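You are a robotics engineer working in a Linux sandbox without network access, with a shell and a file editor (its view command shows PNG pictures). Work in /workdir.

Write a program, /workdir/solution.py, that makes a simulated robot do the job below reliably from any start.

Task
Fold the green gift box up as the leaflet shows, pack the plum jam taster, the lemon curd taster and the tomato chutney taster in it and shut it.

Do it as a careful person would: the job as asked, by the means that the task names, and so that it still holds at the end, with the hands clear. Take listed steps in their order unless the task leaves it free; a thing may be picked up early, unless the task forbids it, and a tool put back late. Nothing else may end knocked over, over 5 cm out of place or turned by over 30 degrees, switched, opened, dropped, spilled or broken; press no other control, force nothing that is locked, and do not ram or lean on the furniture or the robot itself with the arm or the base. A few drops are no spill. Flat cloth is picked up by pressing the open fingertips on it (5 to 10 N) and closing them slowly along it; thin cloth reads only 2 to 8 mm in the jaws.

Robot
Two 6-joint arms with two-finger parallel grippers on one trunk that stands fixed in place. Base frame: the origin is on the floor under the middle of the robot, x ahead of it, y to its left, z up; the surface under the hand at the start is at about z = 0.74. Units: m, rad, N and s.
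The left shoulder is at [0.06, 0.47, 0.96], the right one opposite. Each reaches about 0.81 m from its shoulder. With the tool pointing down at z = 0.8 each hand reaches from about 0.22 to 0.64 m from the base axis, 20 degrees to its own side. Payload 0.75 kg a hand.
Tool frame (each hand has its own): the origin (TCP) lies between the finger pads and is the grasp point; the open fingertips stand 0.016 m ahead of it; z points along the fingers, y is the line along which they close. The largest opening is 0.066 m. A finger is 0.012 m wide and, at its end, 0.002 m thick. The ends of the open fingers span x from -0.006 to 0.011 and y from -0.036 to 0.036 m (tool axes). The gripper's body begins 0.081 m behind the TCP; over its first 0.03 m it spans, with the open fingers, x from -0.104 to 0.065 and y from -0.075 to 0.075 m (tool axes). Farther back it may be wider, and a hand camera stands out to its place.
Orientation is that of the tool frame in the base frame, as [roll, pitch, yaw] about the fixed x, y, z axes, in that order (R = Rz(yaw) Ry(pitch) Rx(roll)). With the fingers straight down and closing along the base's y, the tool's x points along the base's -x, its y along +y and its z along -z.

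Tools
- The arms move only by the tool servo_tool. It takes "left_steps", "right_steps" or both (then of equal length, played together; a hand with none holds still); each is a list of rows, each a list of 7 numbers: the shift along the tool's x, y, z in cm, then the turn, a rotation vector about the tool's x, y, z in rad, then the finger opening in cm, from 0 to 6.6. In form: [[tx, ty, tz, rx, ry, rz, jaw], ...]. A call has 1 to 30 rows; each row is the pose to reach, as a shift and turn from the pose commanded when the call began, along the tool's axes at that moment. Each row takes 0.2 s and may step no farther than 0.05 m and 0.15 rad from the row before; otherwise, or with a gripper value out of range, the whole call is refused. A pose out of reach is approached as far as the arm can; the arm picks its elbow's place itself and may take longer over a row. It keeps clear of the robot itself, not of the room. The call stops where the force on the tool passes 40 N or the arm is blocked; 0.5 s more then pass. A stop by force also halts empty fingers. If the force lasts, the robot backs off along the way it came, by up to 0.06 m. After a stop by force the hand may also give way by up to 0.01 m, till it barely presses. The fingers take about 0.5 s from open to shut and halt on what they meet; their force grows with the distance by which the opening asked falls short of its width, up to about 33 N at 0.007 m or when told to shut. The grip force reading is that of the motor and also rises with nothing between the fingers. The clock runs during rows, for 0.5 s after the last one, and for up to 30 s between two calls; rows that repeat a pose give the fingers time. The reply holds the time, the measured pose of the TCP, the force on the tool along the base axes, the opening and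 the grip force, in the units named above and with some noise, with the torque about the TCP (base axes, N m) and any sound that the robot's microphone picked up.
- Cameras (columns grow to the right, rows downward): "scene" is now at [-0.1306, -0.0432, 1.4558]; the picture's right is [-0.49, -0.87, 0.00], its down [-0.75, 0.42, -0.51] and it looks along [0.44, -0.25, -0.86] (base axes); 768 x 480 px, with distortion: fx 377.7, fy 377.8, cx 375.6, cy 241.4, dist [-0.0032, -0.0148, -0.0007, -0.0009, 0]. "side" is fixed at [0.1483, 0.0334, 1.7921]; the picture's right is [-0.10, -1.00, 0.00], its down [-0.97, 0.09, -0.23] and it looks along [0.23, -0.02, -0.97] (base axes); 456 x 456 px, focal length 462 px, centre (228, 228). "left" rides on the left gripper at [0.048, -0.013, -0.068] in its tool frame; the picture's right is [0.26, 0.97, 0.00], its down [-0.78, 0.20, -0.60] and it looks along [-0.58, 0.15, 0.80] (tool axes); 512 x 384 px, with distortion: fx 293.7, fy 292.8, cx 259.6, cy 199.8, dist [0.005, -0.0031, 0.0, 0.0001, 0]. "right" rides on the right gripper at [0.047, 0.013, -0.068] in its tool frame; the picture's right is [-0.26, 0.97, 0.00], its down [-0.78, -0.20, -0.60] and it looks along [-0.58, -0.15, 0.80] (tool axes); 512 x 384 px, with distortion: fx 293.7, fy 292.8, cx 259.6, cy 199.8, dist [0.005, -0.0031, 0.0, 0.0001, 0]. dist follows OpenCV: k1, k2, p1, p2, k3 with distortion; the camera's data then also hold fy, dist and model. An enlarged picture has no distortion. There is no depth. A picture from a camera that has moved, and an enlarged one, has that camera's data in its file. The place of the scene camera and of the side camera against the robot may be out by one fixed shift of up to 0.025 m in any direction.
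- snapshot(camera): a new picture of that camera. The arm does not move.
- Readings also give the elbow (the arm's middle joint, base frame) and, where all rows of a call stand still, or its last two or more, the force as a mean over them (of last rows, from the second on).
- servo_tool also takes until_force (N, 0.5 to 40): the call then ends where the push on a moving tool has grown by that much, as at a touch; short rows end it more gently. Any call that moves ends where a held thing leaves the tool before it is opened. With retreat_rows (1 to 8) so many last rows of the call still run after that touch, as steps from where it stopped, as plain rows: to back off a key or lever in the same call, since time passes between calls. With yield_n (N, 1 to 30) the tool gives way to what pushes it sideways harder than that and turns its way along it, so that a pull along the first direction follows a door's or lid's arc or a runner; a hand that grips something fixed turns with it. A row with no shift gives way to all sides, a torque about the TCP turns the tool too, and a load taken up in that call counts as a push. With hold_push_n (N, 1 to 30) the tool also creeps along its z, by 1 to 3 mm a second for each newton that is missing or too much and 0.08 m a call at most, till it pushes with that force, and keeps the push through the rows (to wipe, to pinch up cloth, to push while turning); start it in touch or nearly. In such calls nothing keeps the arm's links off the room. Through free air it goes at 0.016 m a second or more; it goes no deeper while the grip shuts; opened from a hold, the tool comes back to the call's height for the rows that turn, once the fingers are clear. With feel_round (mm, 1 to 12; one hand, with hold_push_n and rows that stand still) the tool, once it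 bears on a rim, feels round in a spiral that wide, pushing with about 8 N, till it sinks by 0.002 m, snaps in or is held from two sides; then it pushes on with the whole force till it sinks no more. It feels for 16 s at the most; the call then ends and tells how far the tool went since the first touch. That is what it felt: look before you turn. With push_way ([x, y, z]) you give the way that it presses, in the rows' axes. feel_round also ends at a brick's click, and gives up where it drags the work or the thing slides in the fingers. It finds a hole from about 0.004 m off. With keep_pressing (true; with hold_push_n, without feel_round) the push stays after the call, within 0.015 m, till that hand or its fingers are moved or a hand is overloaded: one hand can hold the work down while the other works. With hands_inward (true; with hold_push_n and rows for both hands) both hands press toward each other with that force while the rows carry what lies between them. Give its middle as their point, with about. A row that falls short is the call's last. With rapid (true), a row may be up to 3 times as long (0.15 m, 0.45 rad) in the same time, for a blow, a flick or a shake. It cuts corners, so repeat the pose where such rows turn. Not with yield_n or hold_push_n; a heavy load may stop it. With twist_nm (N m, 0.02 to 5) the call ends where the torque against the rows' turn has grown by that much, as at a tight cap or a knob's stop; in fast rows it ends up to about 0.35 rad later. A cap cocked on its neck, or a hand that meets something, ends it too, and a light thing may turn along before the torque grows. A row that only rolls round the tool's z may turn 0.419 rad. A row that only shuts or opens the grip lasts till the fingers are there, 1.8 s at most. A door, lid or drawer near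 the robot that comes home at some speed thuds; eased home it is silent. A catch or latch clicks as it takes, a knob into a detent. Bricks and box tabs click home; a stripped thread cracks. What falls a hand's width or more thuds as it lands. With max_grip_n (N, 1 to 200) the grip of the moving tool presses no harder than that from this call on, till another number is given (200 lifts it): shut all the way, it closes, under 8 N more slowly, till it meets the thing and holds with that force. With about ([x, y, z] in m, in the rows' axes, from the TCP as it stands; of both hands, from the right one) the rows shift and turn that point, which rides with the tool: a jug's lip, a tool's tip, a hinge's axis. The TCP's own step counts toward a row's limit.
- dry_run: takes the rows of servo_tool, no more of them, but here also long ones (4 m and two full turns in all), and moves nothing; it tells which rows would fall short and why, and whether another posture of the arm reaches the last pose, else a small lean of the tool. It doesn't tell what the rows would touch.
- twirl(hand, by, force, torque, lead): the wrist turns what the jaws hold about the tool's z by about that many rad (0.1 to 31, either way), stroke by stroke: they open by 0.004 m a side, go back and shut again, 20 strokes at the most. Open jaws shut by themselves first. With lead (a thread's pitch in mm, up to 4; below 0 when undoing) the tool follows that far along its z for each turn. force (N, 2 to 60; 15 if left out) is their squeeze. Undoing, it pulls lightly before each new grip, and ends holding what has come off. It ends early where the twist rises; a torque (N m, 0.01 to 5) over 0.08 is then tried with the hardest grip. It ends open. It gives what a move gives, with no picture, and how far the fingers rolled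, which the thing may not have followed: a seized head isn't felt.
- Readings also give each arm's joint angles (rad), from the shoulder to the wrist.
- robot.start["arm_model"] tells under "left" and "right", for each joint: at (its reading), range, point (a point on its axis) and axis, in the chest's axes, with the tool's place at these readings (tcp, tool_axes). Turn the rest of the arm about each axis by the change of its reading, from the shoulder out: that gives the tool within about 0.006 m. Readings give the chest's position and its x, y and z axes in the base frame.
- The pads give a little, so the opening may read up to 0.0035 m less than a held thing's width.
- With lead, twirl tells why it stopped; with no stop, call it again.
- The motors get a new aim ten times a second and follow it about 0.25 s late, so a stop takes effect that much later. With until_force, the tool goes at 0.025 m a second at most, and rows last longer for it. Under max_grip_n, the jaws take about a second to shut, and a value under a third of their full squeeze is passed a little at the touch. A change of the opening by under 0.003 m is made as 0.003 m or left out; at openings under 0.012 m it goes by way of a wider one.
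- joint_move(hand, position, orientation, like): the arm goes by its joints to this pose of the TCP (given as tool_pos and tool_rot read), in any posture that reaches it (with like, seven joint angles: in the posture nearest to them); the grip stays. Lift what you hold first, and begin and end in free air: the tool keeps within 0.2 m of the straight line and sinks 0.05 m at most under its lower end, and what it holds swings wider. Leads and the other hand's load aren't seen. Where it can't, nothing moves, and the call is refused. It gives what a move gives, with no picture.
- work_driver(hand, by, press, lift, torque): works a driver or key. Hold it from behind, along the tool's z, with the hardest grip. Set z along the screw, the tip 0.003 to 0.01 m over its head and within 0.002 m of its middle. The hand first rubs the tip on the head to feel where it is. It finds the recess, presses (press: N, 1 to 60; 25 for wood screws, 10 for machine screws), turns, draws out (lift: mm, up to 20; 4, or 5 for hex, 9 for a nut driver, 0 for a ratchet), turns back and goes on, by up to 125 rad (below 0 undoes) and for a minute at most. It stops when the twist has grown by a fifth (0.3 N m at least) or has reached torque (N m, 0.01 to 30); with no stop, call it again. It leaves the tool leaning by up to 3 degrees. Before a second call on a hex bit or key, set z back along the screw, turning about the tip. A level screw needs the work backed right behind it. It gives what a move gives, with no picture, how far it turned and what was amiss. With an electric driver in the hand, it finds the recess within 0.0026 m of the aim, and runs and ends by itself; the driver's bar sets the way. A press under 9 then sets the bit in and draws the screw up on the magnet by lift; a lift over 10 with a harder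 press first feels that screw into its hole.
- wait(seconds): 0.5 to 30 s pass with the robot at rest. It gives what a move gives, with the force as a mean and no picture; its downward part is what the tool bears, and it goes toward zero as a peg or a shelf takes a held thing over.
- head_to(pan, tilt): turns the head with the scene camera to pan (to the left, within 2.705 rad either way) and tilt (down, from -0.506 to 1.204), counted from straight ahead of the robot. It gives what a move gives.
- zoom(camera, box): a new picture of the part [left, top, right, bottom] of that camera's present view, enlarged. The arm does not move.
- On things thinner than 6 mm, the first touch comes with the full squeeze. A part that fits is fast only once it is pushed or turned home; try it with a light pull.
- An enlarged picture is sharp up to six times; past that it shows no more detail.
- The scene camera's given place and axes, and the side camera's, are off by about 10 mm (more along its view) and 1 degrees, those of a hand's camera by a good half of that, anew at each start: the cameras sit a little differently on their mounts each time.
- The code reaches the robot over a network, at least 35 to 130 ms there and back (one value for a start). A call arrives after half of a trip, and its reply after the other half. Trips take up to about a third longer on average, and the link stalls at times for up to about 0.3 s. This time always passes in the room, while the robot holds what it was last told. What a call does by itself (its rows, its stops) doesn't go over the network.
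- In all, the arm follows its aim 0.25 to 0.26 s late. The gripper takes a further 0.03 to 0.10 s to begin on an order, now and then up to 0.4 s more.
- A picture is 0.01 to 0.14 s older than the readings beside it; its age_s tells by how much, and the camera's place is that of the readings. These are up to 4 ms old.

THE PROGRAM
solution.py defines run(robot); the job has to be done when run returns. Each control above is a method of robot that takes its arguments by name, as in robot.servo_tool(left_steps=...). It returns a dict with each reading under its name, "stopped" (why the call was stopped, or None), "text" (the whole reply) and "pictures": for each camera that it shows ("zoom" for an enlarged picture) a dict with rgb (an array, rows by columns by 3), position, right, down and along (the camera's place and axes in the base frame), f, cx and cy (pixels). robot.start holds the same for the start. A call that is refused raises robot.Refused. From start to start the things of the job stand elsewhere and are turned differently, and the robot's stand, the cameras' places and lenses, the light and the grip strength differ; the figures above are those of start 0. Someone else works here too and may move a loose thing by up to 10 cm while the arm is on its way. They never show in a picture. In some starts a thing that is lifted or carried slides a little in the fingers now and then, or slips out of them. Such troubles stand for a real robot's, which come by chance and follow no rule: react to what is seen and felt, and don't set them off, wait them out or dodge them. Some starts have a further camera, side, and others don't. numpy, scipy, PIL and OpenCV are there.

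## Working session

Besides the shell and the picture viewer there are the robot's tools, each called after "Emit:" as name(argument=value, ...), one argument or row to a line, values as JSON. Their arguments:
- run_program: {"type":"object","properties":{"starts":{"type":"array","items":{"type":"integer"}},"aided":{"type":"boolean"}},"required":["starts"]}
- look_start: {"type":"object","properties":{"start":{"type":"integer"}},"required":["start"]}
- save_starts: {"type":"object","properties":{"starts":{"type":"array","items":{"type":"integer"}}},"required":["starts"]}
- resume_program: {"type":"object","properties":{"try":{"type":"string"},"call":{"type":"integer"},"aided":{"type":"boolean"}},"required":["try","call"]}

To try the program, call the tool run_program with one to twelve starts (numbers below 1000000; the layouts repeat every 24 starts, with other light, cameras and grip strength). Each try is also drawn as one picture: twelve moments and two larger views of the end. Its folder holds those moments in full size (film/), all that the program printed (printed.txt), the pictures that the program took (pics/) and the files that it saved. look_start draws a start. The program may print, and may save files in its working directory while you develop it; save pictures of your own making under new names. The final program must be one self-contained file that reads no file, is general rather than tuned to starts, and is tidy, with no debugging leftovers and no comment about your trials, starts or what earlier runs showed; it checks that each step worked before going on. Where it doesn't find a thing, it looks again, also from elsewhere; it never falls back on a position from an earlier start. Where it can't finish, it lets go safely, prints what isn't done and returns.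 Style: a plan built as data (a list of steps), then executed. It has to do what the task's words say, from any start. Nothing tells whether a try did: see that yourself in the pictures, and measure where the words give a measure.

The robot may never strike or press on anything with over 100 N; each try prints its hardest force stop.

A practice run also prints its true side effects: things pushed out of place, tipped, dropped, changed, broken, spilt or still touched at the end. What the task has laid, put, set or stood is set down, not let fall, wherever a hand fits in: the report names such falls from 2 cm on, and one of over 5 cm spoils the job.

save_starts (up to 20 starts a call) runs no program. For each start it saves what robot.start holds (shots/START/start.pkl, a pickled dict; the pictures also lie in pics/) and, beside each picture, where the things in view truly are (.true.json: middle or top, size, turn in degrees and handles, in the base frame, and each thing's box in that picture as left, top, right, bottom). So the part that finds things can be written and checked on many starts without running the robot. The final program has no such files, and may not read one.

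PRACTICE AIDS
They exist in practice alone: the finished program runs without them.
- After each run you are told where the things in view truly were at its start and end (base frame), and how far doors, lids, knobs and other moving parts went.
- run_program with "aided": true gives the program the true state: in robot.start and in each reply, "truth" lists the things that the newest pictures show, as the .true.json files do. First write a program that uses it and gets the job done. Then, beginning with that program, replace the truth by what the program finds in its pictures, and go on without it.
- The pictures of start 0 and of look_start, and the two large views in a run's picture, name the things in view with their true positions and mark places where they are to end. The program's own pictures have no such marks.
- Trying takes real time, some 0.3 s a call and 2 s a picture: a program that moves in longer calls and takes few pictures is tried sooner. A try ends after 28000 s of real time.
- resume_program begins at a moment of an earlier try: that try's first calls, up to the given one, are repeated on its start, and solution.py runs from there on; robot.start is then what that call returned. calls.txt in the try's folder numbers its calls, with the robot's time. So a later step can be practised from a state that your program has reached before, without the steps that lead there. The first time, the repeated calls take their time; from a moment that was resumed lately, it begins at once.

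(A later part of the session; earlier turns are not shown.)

```bash
cd /workdir && ls && wc -l src/* && cat src/p8*
```

```text
dev
old
pics
runs
shots
solution.py
src
start0
  263 src/p1_base.py
  103 src/p2_vision.py
  156 src/p3_box.py
  269 src/p4_rig.py
  252 src/p5_find.py
  158 src/p6_moves.py
  424 src/p7_job.py
  365 src/p8_steps.py
  126 src/p9_plan.py
 2116 total


# ---------------------------------------------------------------- folding

def for_hand(hand, make, rows):
    """Aims made for the left side from rows of arguments, on this hand's side."""
    return [mirrored(make(*row), SIDE[hand]) for row in rows]


def feel_table(job, hand, edge):
    """The height beside a rim at which the fingertip just clears the table."""
    job.place(hand, [edge.at_rim(0, 7, 6)])
    before = np.inf
    for level in (-2, -4.5, -7, -9.5):
        job.play(hand, [edge.at_rim(0, 7, level)], 2)
        height = level + job.rig.miss(hand)[2]
        if before - height < 0.8:
            return height + 0.8
        before = height
    raise Failed("the finger does not find the table")


def lift_rim(job, hand, edge, top, seconds):
    """Lift a flat panel's rim by friction till it stays off the table, then get under it and bend it up to top."""
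    def seat(force):
        job.place(hand, [edge.at_rim(0, 6, level + 3)])
        job.play(hand, [edge.at_rim(0, 5, level)] + [edge.at_rim(0, 0, level, f) for f in (1, force / 2, force)], 1.5)

    squeeze = (5, 6.5, 4, 8)[job.attempt % 4]
    job.approach(hand, [edge.at_rim(0, 7, 120), edge.at_rim(0), edge.behind(14), edge.behind(top)])
    level = feel_table(job, hand, edge)
    seat(squeeze)
    job.play(hand, [edge.at_rim(angle, 0, level, squeeze) for angle in (3, 21)], 0.9, ease=0.008)
    job.dwell(5)
    job.play(hand, [edge.at_rim(12, 0, level, squeeze / 2), edge.at_rim(8, 2, level), edge.at_rim(6, 6, level)], 2, ease=0.004)
    seat(4)
    job.play(hand, [edge.at_rim(4, 0, level - 1, 4), edge.behind(14, squeeze=4), edge.behind(20, squeeze=3)], 1.5, ease=0.008)
    job.play(hand, [edge.behind(angle, squeeze=2) for angle in np.linspace(26, top, 5)], 5)
    job.dwell(seconds)
    off = edge.behind(top / 3, 14)
    job.play(hand, [edge.behind(top - 10), edge.behind(top / 2, 4), off, drawn_back(off, 0, 70)], 8)


def by_the_ear(wall, slants):
    """Aims that bring a finger under a flat wall's lifted ear, and aims that then pinch the ear and raise the wall."""
    beside = fork(wall, 0, -66, slants[0], -33, 60)
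    way_in = [drawn_back(beside, 0, 60), drawn_back(beside, 0, 12), drawn_back(beside, -2, 2)]
    lift = [fork(wall, 0, depth, slants[0], -33, 60) for depth in (-58, -7)] + [fork(wall, 10, -7, slants[1], -35, 20)]
    lift += [fork(wall, 24, -7, slants[2], -31, 0)] * 3
    return way_in, lift + [fork(wall, angle, -7, 17, lean, 0) for angle, lean in ((45, -15), (62, 0), (80, 4), (95, 4))]


def raise_back_wall(job):
    """Lift the back wall by its ear, take it in the jaws and bend it well past upright."""
    def at(*row):
        return fork("back", *row)

    angle = job.box.angles["back"]
    over = [at(a, 20, 17, lean, 0, down) for a, lean, down in (
        (78, 4, 12), (95, 5, 12), (108, 5, 11), (120, 6, 10), (131 + 4 * min(job.attempt, 2), 6, 9))]
    if angle < 50:
        way_in, lift = by_the_ear("back", (0, 4, 12))
        slide = [at(74, -7, 17, 4, 0), at(70, -7, 17, 4, 24), at(70, -7, 17, 4, 24), at(70, 20, 17, 4, 24)]
    else:
        beside = at(angle - 4, -70, 17, 0, 40)
        way_in, lift, slide = [drawn_back(beside, 0, 90), beside], [], [at(angle - 4, 20, 17, 0, 40)]
    job.approach("left", way_in + lift + slide + over)
    job.place("left", way_in[1:])
    if lift:
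        job.play("left", lift, 6)
        job.dwell(2)
    job.play("left", slide + [at(74, 20, 17, 4, 0)] * 4 + over[:1], 7)
    job.expect(job.box.changed(angles={"back": 78}))
    job.release()
    job.firm("left", over[1:], limit=5, ways=LEVEL)
    job.dwell()
    job.play("left", [at(110, 20, 17, 5, 0, 8), at(90, 20, 17, 4, 0, 4), at(80, 20, 17, 3, 0)], 8)
    beside = at(72, -70, 18, 0, 30)
    job.play("left", [at(72, 20, 17, 0, 30)] * 2 + [beside, drawn_back(beside, 0, 90)], 12)


def lift_front_wall(job):
    """Lift the front wall by its ear till it stays half way up."""
    way_in, lift = by_the_ear("front", (-15, -10, 2))
    beside = fork("front", 58, -70, 17, -8, 40)
    way_out = [fork("front", 62, -7, 17, 0, 0)] + [fork("front", 58, -7, 17, -4, 40)] * 2 + [beside, drawn_back(beside, 0, 90)]
    job.approach("left", way_in + lift + way_out)
    job.place("left", way_in[1:])
    job.play("left", lift, 6)
    job.dwell(2)
    job.play("left", way_out, 10)


def raise_front_wall(job):
    """Push the front wall over from behind, far enough for it to spring back upright."""
    edge, angle = Edge((-56.5, -30), -U, 64, -1), job.box.angles["front"]
    behind = edge.behind(angle - 6, 12)
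    job.approach("left", [drawn_back(behind, 0, 90), behind, edge.behind(149)])
    job.place("left", [drawn_back(behind, 0, 90), behind], 15)
    job.play("left", [edge.behind(angle), edge.behind(max(angle, 75))], 5)
    job.firm("left", [edge.behind(a) for a in (95, 115, 135, 142, 149)], limit=10)
    job.dwell()
    off = edge.behind(76, 6)
    job.play("left", [edge.behind(a) for a in (125, 105, 85)] + [off, drawn_back(off, 0, 90)], 10)


def fold_over(job, hand, angle, way):
    """Bend an ear or a wing square with the outer finger, then pinch it flat against its panel so that it stays."""
    job.approach(hand, sum(way.values(), []))
    if angle < 50:
        job.place(hand, way["first"][:1])
        job.play(hand, way["first"][1:], 10)
        job.firm(hand, way["bend"])
        job.dwell(2)
    job.place(hand, way["again"], 15)
    job.firm(hand, way["over"])
    job.dwell()
    job.play(hand, way["out"], 12)


def ear_way(hand, wall):
    stands, depth = (76, -16) if wall == "back" else (82, -19)

    def aims(*rows):
        return for_hand(hand, lambda more, *rest: at_ear(wall, stands + more, *rest), rows)

    first, out = aims((0, 70, 44, 22, True), (0, 42, 44, 22, True)), aims((8, depth, 44, 8), (4, 62, 44, 12))
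    return dict(above=[drawn_back(first[0], 10, 110)], first=first,
                bend=aims((0, 39, 77, -11, True), (0, 32, 89, -23, True), (0, 20, 100, -34, True),
                          (0, 5, 105, -39, True), (0, -10, 104, -38, True)),
                again=aims((0, 60, 104, -38, True), (2, 58, 24, 20)),
                over=aims((2, 20, 24, 20), (3, 2, 28, 20), (5, depth, 26, 14), (8, depth, 12, 1.5)),
                out=out + [drawn_back(out[-1], 10, 110)])


def fold_ear(job, hand, wall):
    fold_over(job, hand, job.box.angles[f"{hand} {wall} ear"], ear_way(hand, wall))


def fold_wing(job, hand):
    def aims(*rows):
        return for_hand(hand, lambda *row: at_wing(job.box.angles, *row), rows)

    first = aims((75, 44, 22), (46, 44, 22))
    fold_over(job, hand, job.box.angles[f"{hand} wing"], dict(
        above=[drawn_back(first[0], 20)], first=first,
        bend=aims((44, 79, -13), (38, 94, -28), (24, 106, -40), (6, 110, -44), (-12, 108, -42)),
        again=aims((65, 108, -42), (62, 24, 20)),
        over=aims((24, 24, 20), (2, 28, 20), (-24, 26, 14), (-24, 7.5, 1.5)),
        out=aims((-24, 50, 8), (62, 50, 12))))


def raise_side_wall(job, hand):
    """Lift a side wall from under its rim till it stays half way up."""
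    def aims(*rows):
        return for_hand(hand, lambda *row: on_side_wall(*row[:4], 0, *row[4:]), rows)

    first = aims((0, 20, 14, 42, 0, 24), (0, 20, 14, 42, 0))
    up = aims((15, 24, 24, 45, 0), (35, 28, 35, 45, 10), (55, 34, 35, 45, 35), (75, 45, 29, 45, 55), (82, 52, 27, 45, 58))
    back = aims((60, 36, 24, 45, 40), (45, 22, 18, 45, 30, 12))
    job.approach(hand, [drawn_back(first[0], 20, 70)] + first + up)
    job.place(hand, first[:1])
    job.play(hand, first[1:], 6)
    job.firm(hand, up)
    job.dwell()
    job.play(hand, back + [drawn_back(back[-1], 20, 60)], 10)


def is_locked(job, hand):
    return hand in job.locked


def roll_side_wall(job, hand):
    """Roll a side wall in over the ears, pinch its tabs across the floor and work them down into their slots."""
    def aims(*rows):
        return for_hand(hand, lambda *row: on_side_wall(*row[:4], 33, *row[4:]), rows)

    def at(*row, **options):
        return at_side_wall(SIDE[hand], *row, **options)

    angles, clicks = job.box.angles, job.rig.clicks
    outer, rolled = angles[f"{hand} outer"], angles[f"{hand} top"] + angles[f"{hand} inner"]
    first = aims((min(outer - 3, 80), min(rolled, 22), 26, 45, 30, 14))
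    roll = aims(*[row for row in ((55, 34, 27, 45, 35), (75, 45, 24, 45, 55), (84, 62, 21, 45, 58)) if row[0] > outer],
                (88, 80, 20, 35), (90, 100, 20, 25), (90, 125, 16, 12), (90, 142, 10, 4), (90, 152, 9, 0))
    if rolled > 75:
        first, roll = aims((88, 80, 20, 35, 51, 60)), roll[-5:]
    if hand not in job.locked:
        job.approach(hand, [drawn_back(first[0], 20, 60)] + first + roll)
        job.place(hand, first)
        for aim in roll:
            job.firm(hand, [aim])
            if norm(job.rig.miss(hand)) > 14:
                raise Failed("the wall does not roll in")
        for _ in range(3):
            for width, jaw in ((28, 28), (22, 20), (16, 10), (11, 3)):
                job.play(hand, [at(18, jaw, middle=95 - width / 2)] * 3, 4)
            job.rig.limit_grip(hand, 6)
            job.dwell(1)
            for height, force in ((16, 4), (13, 8), (10, 12)):
                job.play(hand, [at(height, 3, force)], 2)
            job.play(hand, [at(10, 3)] + [at(10, 20)] * 2)
            job.rig.limit_grip(hand, 200)
            if job.rig.clicks > clicks:
                job.lock(hand)
                break
        job.play(hand, [at(13, 28)] * 2)
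    else:
        job.approach(hand, [at(150, 28), at(13, 28)])
        job.place(hand, [at(150, 28)])
    job.place(hand, [at(80, 28), at(80, 4, middle=88)], 15)
    job.play(hand, [at(72, 4, force, 88) for force in (8, 16, 24)], 3)
    job.dwell(2)
    job.play(hand, [at(72, 4, middle=88), at(85, 4), drawn_back(at(85, 4), 60)], 15)
    if job.rig.clicks > clicks:
        job.lock(hand)


def fold_flap(job):
    """Take the flap in the jaws and bend it well past square."""
    start, peak = job.box.angles["flap"], 135 + 6 * min(job.attempt, 2)
    rest = 0.62 * peak - 6

    def at(angle, jaw):
        return at_flap(job.box.angles, angle, jaw)

    turn = [at(angle, 0) for angle in np.linspace(start, peak, 6)[1:]]
    job.approach("left", [drawn_back(at(start, 30), 50), at(start, 30)] + turn)
    job.place("left", [drawn_back(at(start, 30), 35)])
    job.play("left", [at(start, 30)], 12)
    job.play("left", [at(start, 0)] * 4)
    job.firm("left", turn, 9, 4)
    job.dwell()
    job.play("left", [at(peak - 25, 0), at(rest, 0)], 9)
    job.play("left", [at(rest, 24)] * 3 + [drawn_back(at(rest, 24), 60)], 15)


def shut_lid(job):
    """Bring the lid down by its corner, keeping the flap bent in so that it passes inside the front wall."""
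    first = with_jaw(over_corner(0, 77, -24), 56)
    way = [over_corner(*row) for row in ((15, 84, -18), (30, 97, -3), (42, 109, 8), (52, 112, 15), (60, 112, 21),
                                         (66, 110, 24), (69, 104, 22, 0, 60), (80, 97, 12, 0, 66), (90, 90, 5, 0, 66),
                                         (91, 90, 5, 5, 66))]
    job.approach("left", [drawn_back(first, 10, 50), first] + way)
    job.place("left", [drawn_back(first, 10, 15)])
    job.play("left", [first], 10)
    job.firm("left", way, 6, 4)
    job.dwell()
    job.play("left", [Aim(way[-1].pose), drawn_back(way[-1], 0, 10), drawn_back(way[-1], 0, 80)], 8)


# ---------------------------------------------------------------- packing

CARRY_HEIGHT = 82
LOOKOUTS = ((400, -150), (400, -350), (560, -350), (560, -150), (480, -20))


def is_packed(job, name):
    return name in job.packed


def grasp_azimuth(job, name, tilt, put):
    """The side from which the right hand can take a jar with most room and then go on to put."""
    arm, foot = job.rig.arms["right"], job.jars[name]
    others = [JAR_POINTS + other for key, other in job.jars.items() if key != name]
    things = cKDTree(np.vstack([job.box.points(), *others]))
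    radial, best = np.degrees(np.arctan2(*(foot - arm.points[0])[1::-1])), (-np.inf, None)
    for turn in sorted(range(-180, 90, 10), key=lambda turn: abs(turn + 30)):
        grasp = at_jar(foot, tilt, radial + turn, 58)
        above = drawn_back(grasp, 0, CARRY_HEIGHT)
        room = min(*room_for([grasp], things), 9)
        if room > best[0] + 0.5 and arm.posture([above.pose, grasp.pose, above.pose, put.pose]) is not None:
            best = room, radial + turn
    if best[0] < -4:
        raise Failed(f"the right hand can't get at the {name}")
    return best[1]


def seek_jar(job, name):
    """Look for a jar with the head's camera and, if that doesn't show it, with the right hand's."""
    job.find_jars()
    for spot in LOOKOUTS:
        if name in job.jars:
            return
        job.rig.travel("right", [hand_pose(np.array([spot[0] - 110, spot[1], TABLE + 230]), -UP, V)])
        foot = find_jar(job.rig.look("right"), name, np.subtract(spot, 160), np.add(spot, 160), JAR_FOOT)
        if foot is not None:
            job.jars[name] = foot
    if name not in job.jars:
        raise Failed(f"the {name} is not in sight")


def holds_jar(arm):
    return abs(arm.width - JAR_WIDTH + 2) < 3


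def grasp_jar(job, name, take):
    """Come down on a jar under the eye of the hand's camera and shut the jaws on its lid."""
    rig = job.rig
    for height in (70, 35):
        rig.move({"right": [take(58, height)] * 2}, free=True)
        rig.settle(["right"])
        foot = find_jar(rig.look("right"), name, job.jars[name][:2] - 45, job.jars[name][:2] + 45, JAR_FOOT)
        if foot is None or (height < 50 and norm(foot - job.jars[name]) > 10):
            raise Failed(f"the {name} is not under the hand")
        job.jars[name] = foot
    rig.move({"right": [take(58, 22), take(58, 0)]}, 12, free=True)
    rig.settle(["right"])
    rig.move({"right": [take(30, 0)] * 4})
    if not holds_jar(rig.arms["right"]):
        raise Failed(f"the {name} is not in the jaws")


def set_jar_down(rig, at):
    """Lower the held jar from above a place, let go and draw the hand up; at gives the aims there."""
    for height, pace in ((50, 15), (7, 10)):
        rig.move({"right": [at(30, height)]}, pace, free=True, holding=True)
        rig.settle(["right"])
    rig.move({"right": [at(30, -1.5)]}, 3, holding=True)
    rig.move({"right": [at(50, -1)] * 3})
    rig.move({"right": [at(50, 20)] + [drawn_back(at(50, 20), 20, 50)] * 3}, 12)


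def carry_jar(job, name, place, tilt):
    """Bring a jar to its place, or back to where it stood if the way turns out to be barred."""
    rig, arm = job.rig, job.rig.arms["right"]

    def put(jaw, up):
        return job.placed(drawn_back(at_jar(np.array([*place, CARD]), tilt, 0, jaw), 0, up))

    def take(jaw, up):
        return drawn_back(at_jar(job.jars[name], tilt, azimuth, jaw), 0, up)

    azimuth = grasp_azimuth(job, name, tilt, put(30, CARRY_HEIGHT))
    rig.travel("right", [aim.pose for aim in (take(58, 90), take(58, 0), take(58, 90), put(30, CARRY_HEIGHT), put(30, 0))])
    grasp_jar(job, name, take)
    try:
        rig.move({"right": [take(30, 20), take(30, CARRY_HEIGHT)]}, 15, holding=True)
        rig.move({"right": [put(30, CARRY_HEIGHT)]}, 25, holding=True)
        job.confirm()
        set_jar_down(rig, put)
    except Failed:
        if holds_jar(arm):
            up = drawn_back(Aim(arm.pose, 30), 0, take(30, CARRY_HEIGHT).pose[2, 3] - arm.pose[2, 3])
            rig.move({"right": [up, take(30, CARRY_HEIGHT)]}, 20, holding=True)
            set_jar_down(rig, take)
        raise


def pack_jar(job, name, place, tilt):
    """Stand a jar at a place on the box's floor; tilt keeps the hand clear of the lid."""
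    def is_there(foot):
        return foot is not None and norm(foot - carry(job.box.pose, (*place, CARD))) < 9

    job.survey()
    seek_jar(job, name)
    foot = job.jars[name]
    if not is_there(foot):
        carry_jar(job, name, place, tilt)
        middle = job.box.pose[:2, 3]
        foot = find_jar(job.rig.look("right"), name, middle - 80, middle + 80, TABLE + CARD)
    if is_there(foot):
        job.packed.add(name)
        del job.jars[name]
    job.clear_view()
```

```bash
cd /workdir && cat src/p6* && cat dev/lg.sh dev/tr.sh dev/tq.sh dev/b.sh
```

```text
# ---------------------------------------------------------------- hand paths, in the box's frame

U, V, UP = np.eye(3)


def toward(tilt, azimuth):
    """A direction that leans by tilt from straight down."""
    return np.array([sind(tilt) * cosd(azimuth), sind(tilt) * sind(azimuth), -cosd(tilt)])


def fingertip(tip, pointing, closing, jaw, finger=0, push=(0, 0, 0)):
    """Aim for the middle of the fingertips, or with finger +1 or -1 for the tip on that side of closing."""
    return Aim(hand_pose(np.asarray(tip, float), pointing, np.asarray(closing, float), finger * jaw / 2), jaw, push)


def drawn_back(aim, back, up=0):
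    return Aim(pose(p=(0, 0, up)) @ aim.pose @ pose(p=(0, 0, -back)), aim.jaw)


def with_jaw(aim, jaw):
    return Aim(aim.pose, jaw)


def mirrored(aim, side):
    """An aim made for the left side, on the given side."""
    M = np.diag([1.0, side, 1, 1])
    return Aim(M @ aim.pose @ M, aim.jaw, aim.push * (1, side, 1))


def fork(wall, angle, depth, slant, lean, jaw, down=0):
    """From the left, one finger behind the front or back wall and the other before it."""
    end, F = 1 if wall == "back" else -1, frame(wall, {wall: angle})
    pointing = np.array([-end * cosd(lean) * sind(slant), -cosd(lean) * cosd(slant), sind(lean)])
    tip = carry(F, (end * 102, 90 - depth, 0 if jaw else CARD / 2))
    tip[2] = max(tip[2], 2.6)
    return fingertip(tip, F[:3, :3] @ pointing, -end * F[:3, 2], jaw, end, -down * UP)


def astride(F, point, pointing, inside, outside):
    """The fingertips that far inside and outside of a panel's middle plane, with the hand's camera on top."""
    pointing, normal = F[:3, :3] @ pointing, F[:3, 2]
    middle = carry(F, (*point, CARD / 2)) + normal * (inside - outside) / 2
    return fingertip(middle, pointing, normal * -np.sign(np.cross(normal, pointing)[2]), inside + outside)


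def at_ear(wall, angle, along, inside, outside, low=False):
    """The left hand at the crease between a wall and its left ear."""
    end, radius, slant, lean = (1, 48 - 6 * low, 19, 5) if wall == "back" else (-1, 42 - 18 * low, 58, 0)
    pointing = -V * cosd(slant) - end * U * sind(slant) - UP * sind(lean)
    return astride(frame(wall, {wall: angle}), (end * (56.5 + radius), 90 + along), pointing, inside, outside)


def at_front_wall(angle, jaw):
    """The left hand astride the front wall."""
    return astride(frame("front", {"front": angle}), (-98, 25), U * cosd(15) - V * sind(15), jaw / 2, jaw / 2)


def on_side_wall(outer, rolled, inset, tilt, lean, jaw=None, gap=0, force=0):
    """The left hand's upper finger on the left inner wall; with no jaw given, the other backs the outer wall."""
    F = frame("left inner", {"left outer": outer, "left top": rolled / 2, "left inner": rolled / 2})
    ray = lambda angle: V * cosd(angle) + UP * sind(angle)
    tip = carry(F, (5, 226.7, 0)) - inset * ray(max(outer + rolled, 114 - tilt)) + gap * V
    tip = tip + 2 * ray(-tilt) * (outer + rolled < 170)
    tip[2] = max(tip[2], 4.5)
    return fingertip(tip, U * sind(lean) - ray(90 - tilt) * cosd(lean), ray(-tilt),
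                     (95 - tip[1]) / cosd(tilt) if jaw is None else jaw, -1, force * F[:3, 2])


class Edge:
    """A panel's free edge, worked by the outer finger of a hand that stands over it."""

    def __init__(self, hinge, outward, radius, roll):
        self.hinge, self.outward = np.array([*hinge, CARD / 2]), np.asarray(outward, float)
        self.radius, self.roll = radius, roll

    def ray(self, angle):
        return self.outward * cosd(angle) + UP * sind(angle)

    def finger(self, tip, tilt, jaw, push):
        return fingertip(tip, -self.ray(90 - tilt), self.roll * self.outward, jaw, self.roll, push)

    def at_rim(self, angle, gap=0, clear=0, squeeze=0):
        """The fingertip against the rim, level with the panel's underside."""
        tip = self.hinge + (self.radius + gap) * self.ray(angle) + (clear - CARD / 2) * self.ray(angle + 90)
        return self.finger(tip, 8, 66, -squeeze * self.ray(angle))

    def behind(self, angle, gap=0, squeeze=0):
        """The fingertip a little way under the rim, or behind the panel once that is steep."""
        tilt, jaw = np.interp(angle, (70, 150), (15, 20)), np.interp(angle, (70, 150), (66, 40))
        rim = self.hinge + self.radius * self.ray(angle) - CARD / 2 * self.ray(angle + 90)
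        tip = rim - 8 * self.ray(max(angle, 84 - tilt)) + gap * self.outward
        tip[2] = max(tip[2], 2.5)
        return self.finger(tip, tilt, jaw, -squeeze * self.ray(angle))


def side_edge(side):
    return Edge((5, side * 165.1), side * V, 61.6, side)


def pressing(place, side, tilt, azimuth, jaw, roll):
    """Both fingertips side by side on the flat card, the hand leaning to its own side."""
    pointing = toward(tilt, -side * azimuth)
    closing = spin(pointing * np.radians(roll)) @ np.cross(UP, pointing)
    return fingertip((*place, CARD + 5 * sind(tilt)), pointing, closing, jaw)


def at_lid_foot(angle, jaw, depth=14, push=(0, 0, 0)):
    """The left hand astride the lid, just above the back wall."""
    aim = astride(frame("back", {"back": angle}), (143, 82.2 - depth), -V * cosd(19) - U * sind(19), jaw / 2, jaw / 2)
    return Aim(aim.pose, jaw, push)


def at_side_wall(side, height, jaw, force=0, middle=90):
    """A hand astride a finished side wall."""
    return mirrored(fingertip((5, middle, height), U * sind(33) - UP * cosd(33), V, jaw, push=-force * UP), side)


def at_jar(place, tilt, azimuth, jaw):
    """The right hand on the lid of a jar that stands at place."""
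    pointing = toward(tilt, azimuth)
    return fingertip(place + (JAR_HEIGHT - 15) * UP, pointing, np.cross(pointing, UP), jaw)


def over_front_wall(side, jaw):
    """A hand astride the finished box's front wall."""
    return mirrored(fingertip((-56.5, 42, 52), toward(40, -90), U, jaw), side)


def at_flap(angles, angle, jaw):
    """The left hand astride the flap of the upright lid."""
    F = frame("flap", angles | {"flap": angle})
    return fingertip(carry(F, (266, 63, CARD / 2)), F[:3, :3] @ (-V * cosd(22) - U * sind(22)), F[:3, 2], jaw)


def at_wing(angles, along, inside, outside):
    """The left hand at the crease between the upright lid and its left wing."""
    return astride(frame("lid", angles), (180, 82.2 + along), -V * cosd(15) - U * sind(15), inside, outside)


def on_wall_top(side, height=0, force=0):
    """Shut fingers on top of a finished side wall, leaning away from the lid."""
    return mirrored(fingertip((-5, 91, 69 + height), toward(42, -90), -V, 0, push=-force * UP), side)


def over_corner(lid, flap, tilt, force=0, jaw=None):
    """The left hand's fingers on the outsides of lid and flap; with a jaw given, on the lid alone."""
    angles = {"back": 90, "lid": lid, "flap": flap}
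    L, F = frame("lid", angles), frame("flap", angles)
    across = U * cosd(tilt) + UP * sind(tilt)
    if jaw is None:
        front = carry(F, (230.7 + 34, 10, 0))
        jaw = (L[:3, 3] - front) @ L[:3, 2] / (across @ L[:3, 2])
        rear = front + jaw * across
    else:
        rear = carry(L, (230.7 - 30, 10, 0))
    return fingertip(rear, toward(tilt, 0), across, jaw, 1, force * L[:3, 2])
#!/bin/bash
# lg.sh run [from call] : compact log
f=/workdir/runs/$1/log.txt
awk -v from=${2:-0} '/^#/{n=substr($1,2)+0} n>=from' $f | grep -v '^  s[0-9]* .*q[0-9.]* $' | grep -v "FAILED [0-9]* \[\]" | sed 's/\/nan//g; s/ degrees//g; s/ crease stands at//g; s/^Could not [^:]*:/  ->/; s/^#\([0-9]*\) t[0-9]* /#\1 /; s/^  s\([0-9]*\) \[[^]]*\] [-0-9]* /  s\1 /; s/ the / /g' | cut -c1-130
#!/bin/bash
awk -v a=$2 -v b=$3 '$1>=a && $1<=b' /workdir/runs/$1/trace.txt | sed 's/^\([0-9]*\) \([a-z_]\{1,8\}\)[a-z_]*:[0-9]*/\1 \2/; s/ p0,0,0//g; s/-0\([, ]\)/0\1/g' | cut -c1-${4:-140}
#!/bin/bash
dev/tr.sh $1 $2 $3 300 | sed 's/ [LR]|F[0-9]* m[-0-9,]*//; s/ box[-0-9,]*//' | cut -c1-${4:-120}
#!/bin/bash
# b.sh 'args of start'  -> dev build ; b.sh final -> clean build
cd /workdir
if [ "$1" = final ]; then cat src/p[1-9]*.py > solution.py
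else cat src/p[1-9]*.py dev/dbg2.py > solution.py; [ -n "$2" ] && cat dev/$2 >> solution.py; printf '\ndef run(robot):\n    start(robot,%s)\n' "$1" >> solution.py; fi
python3 -c "import solution" && wc -l solution.py
```

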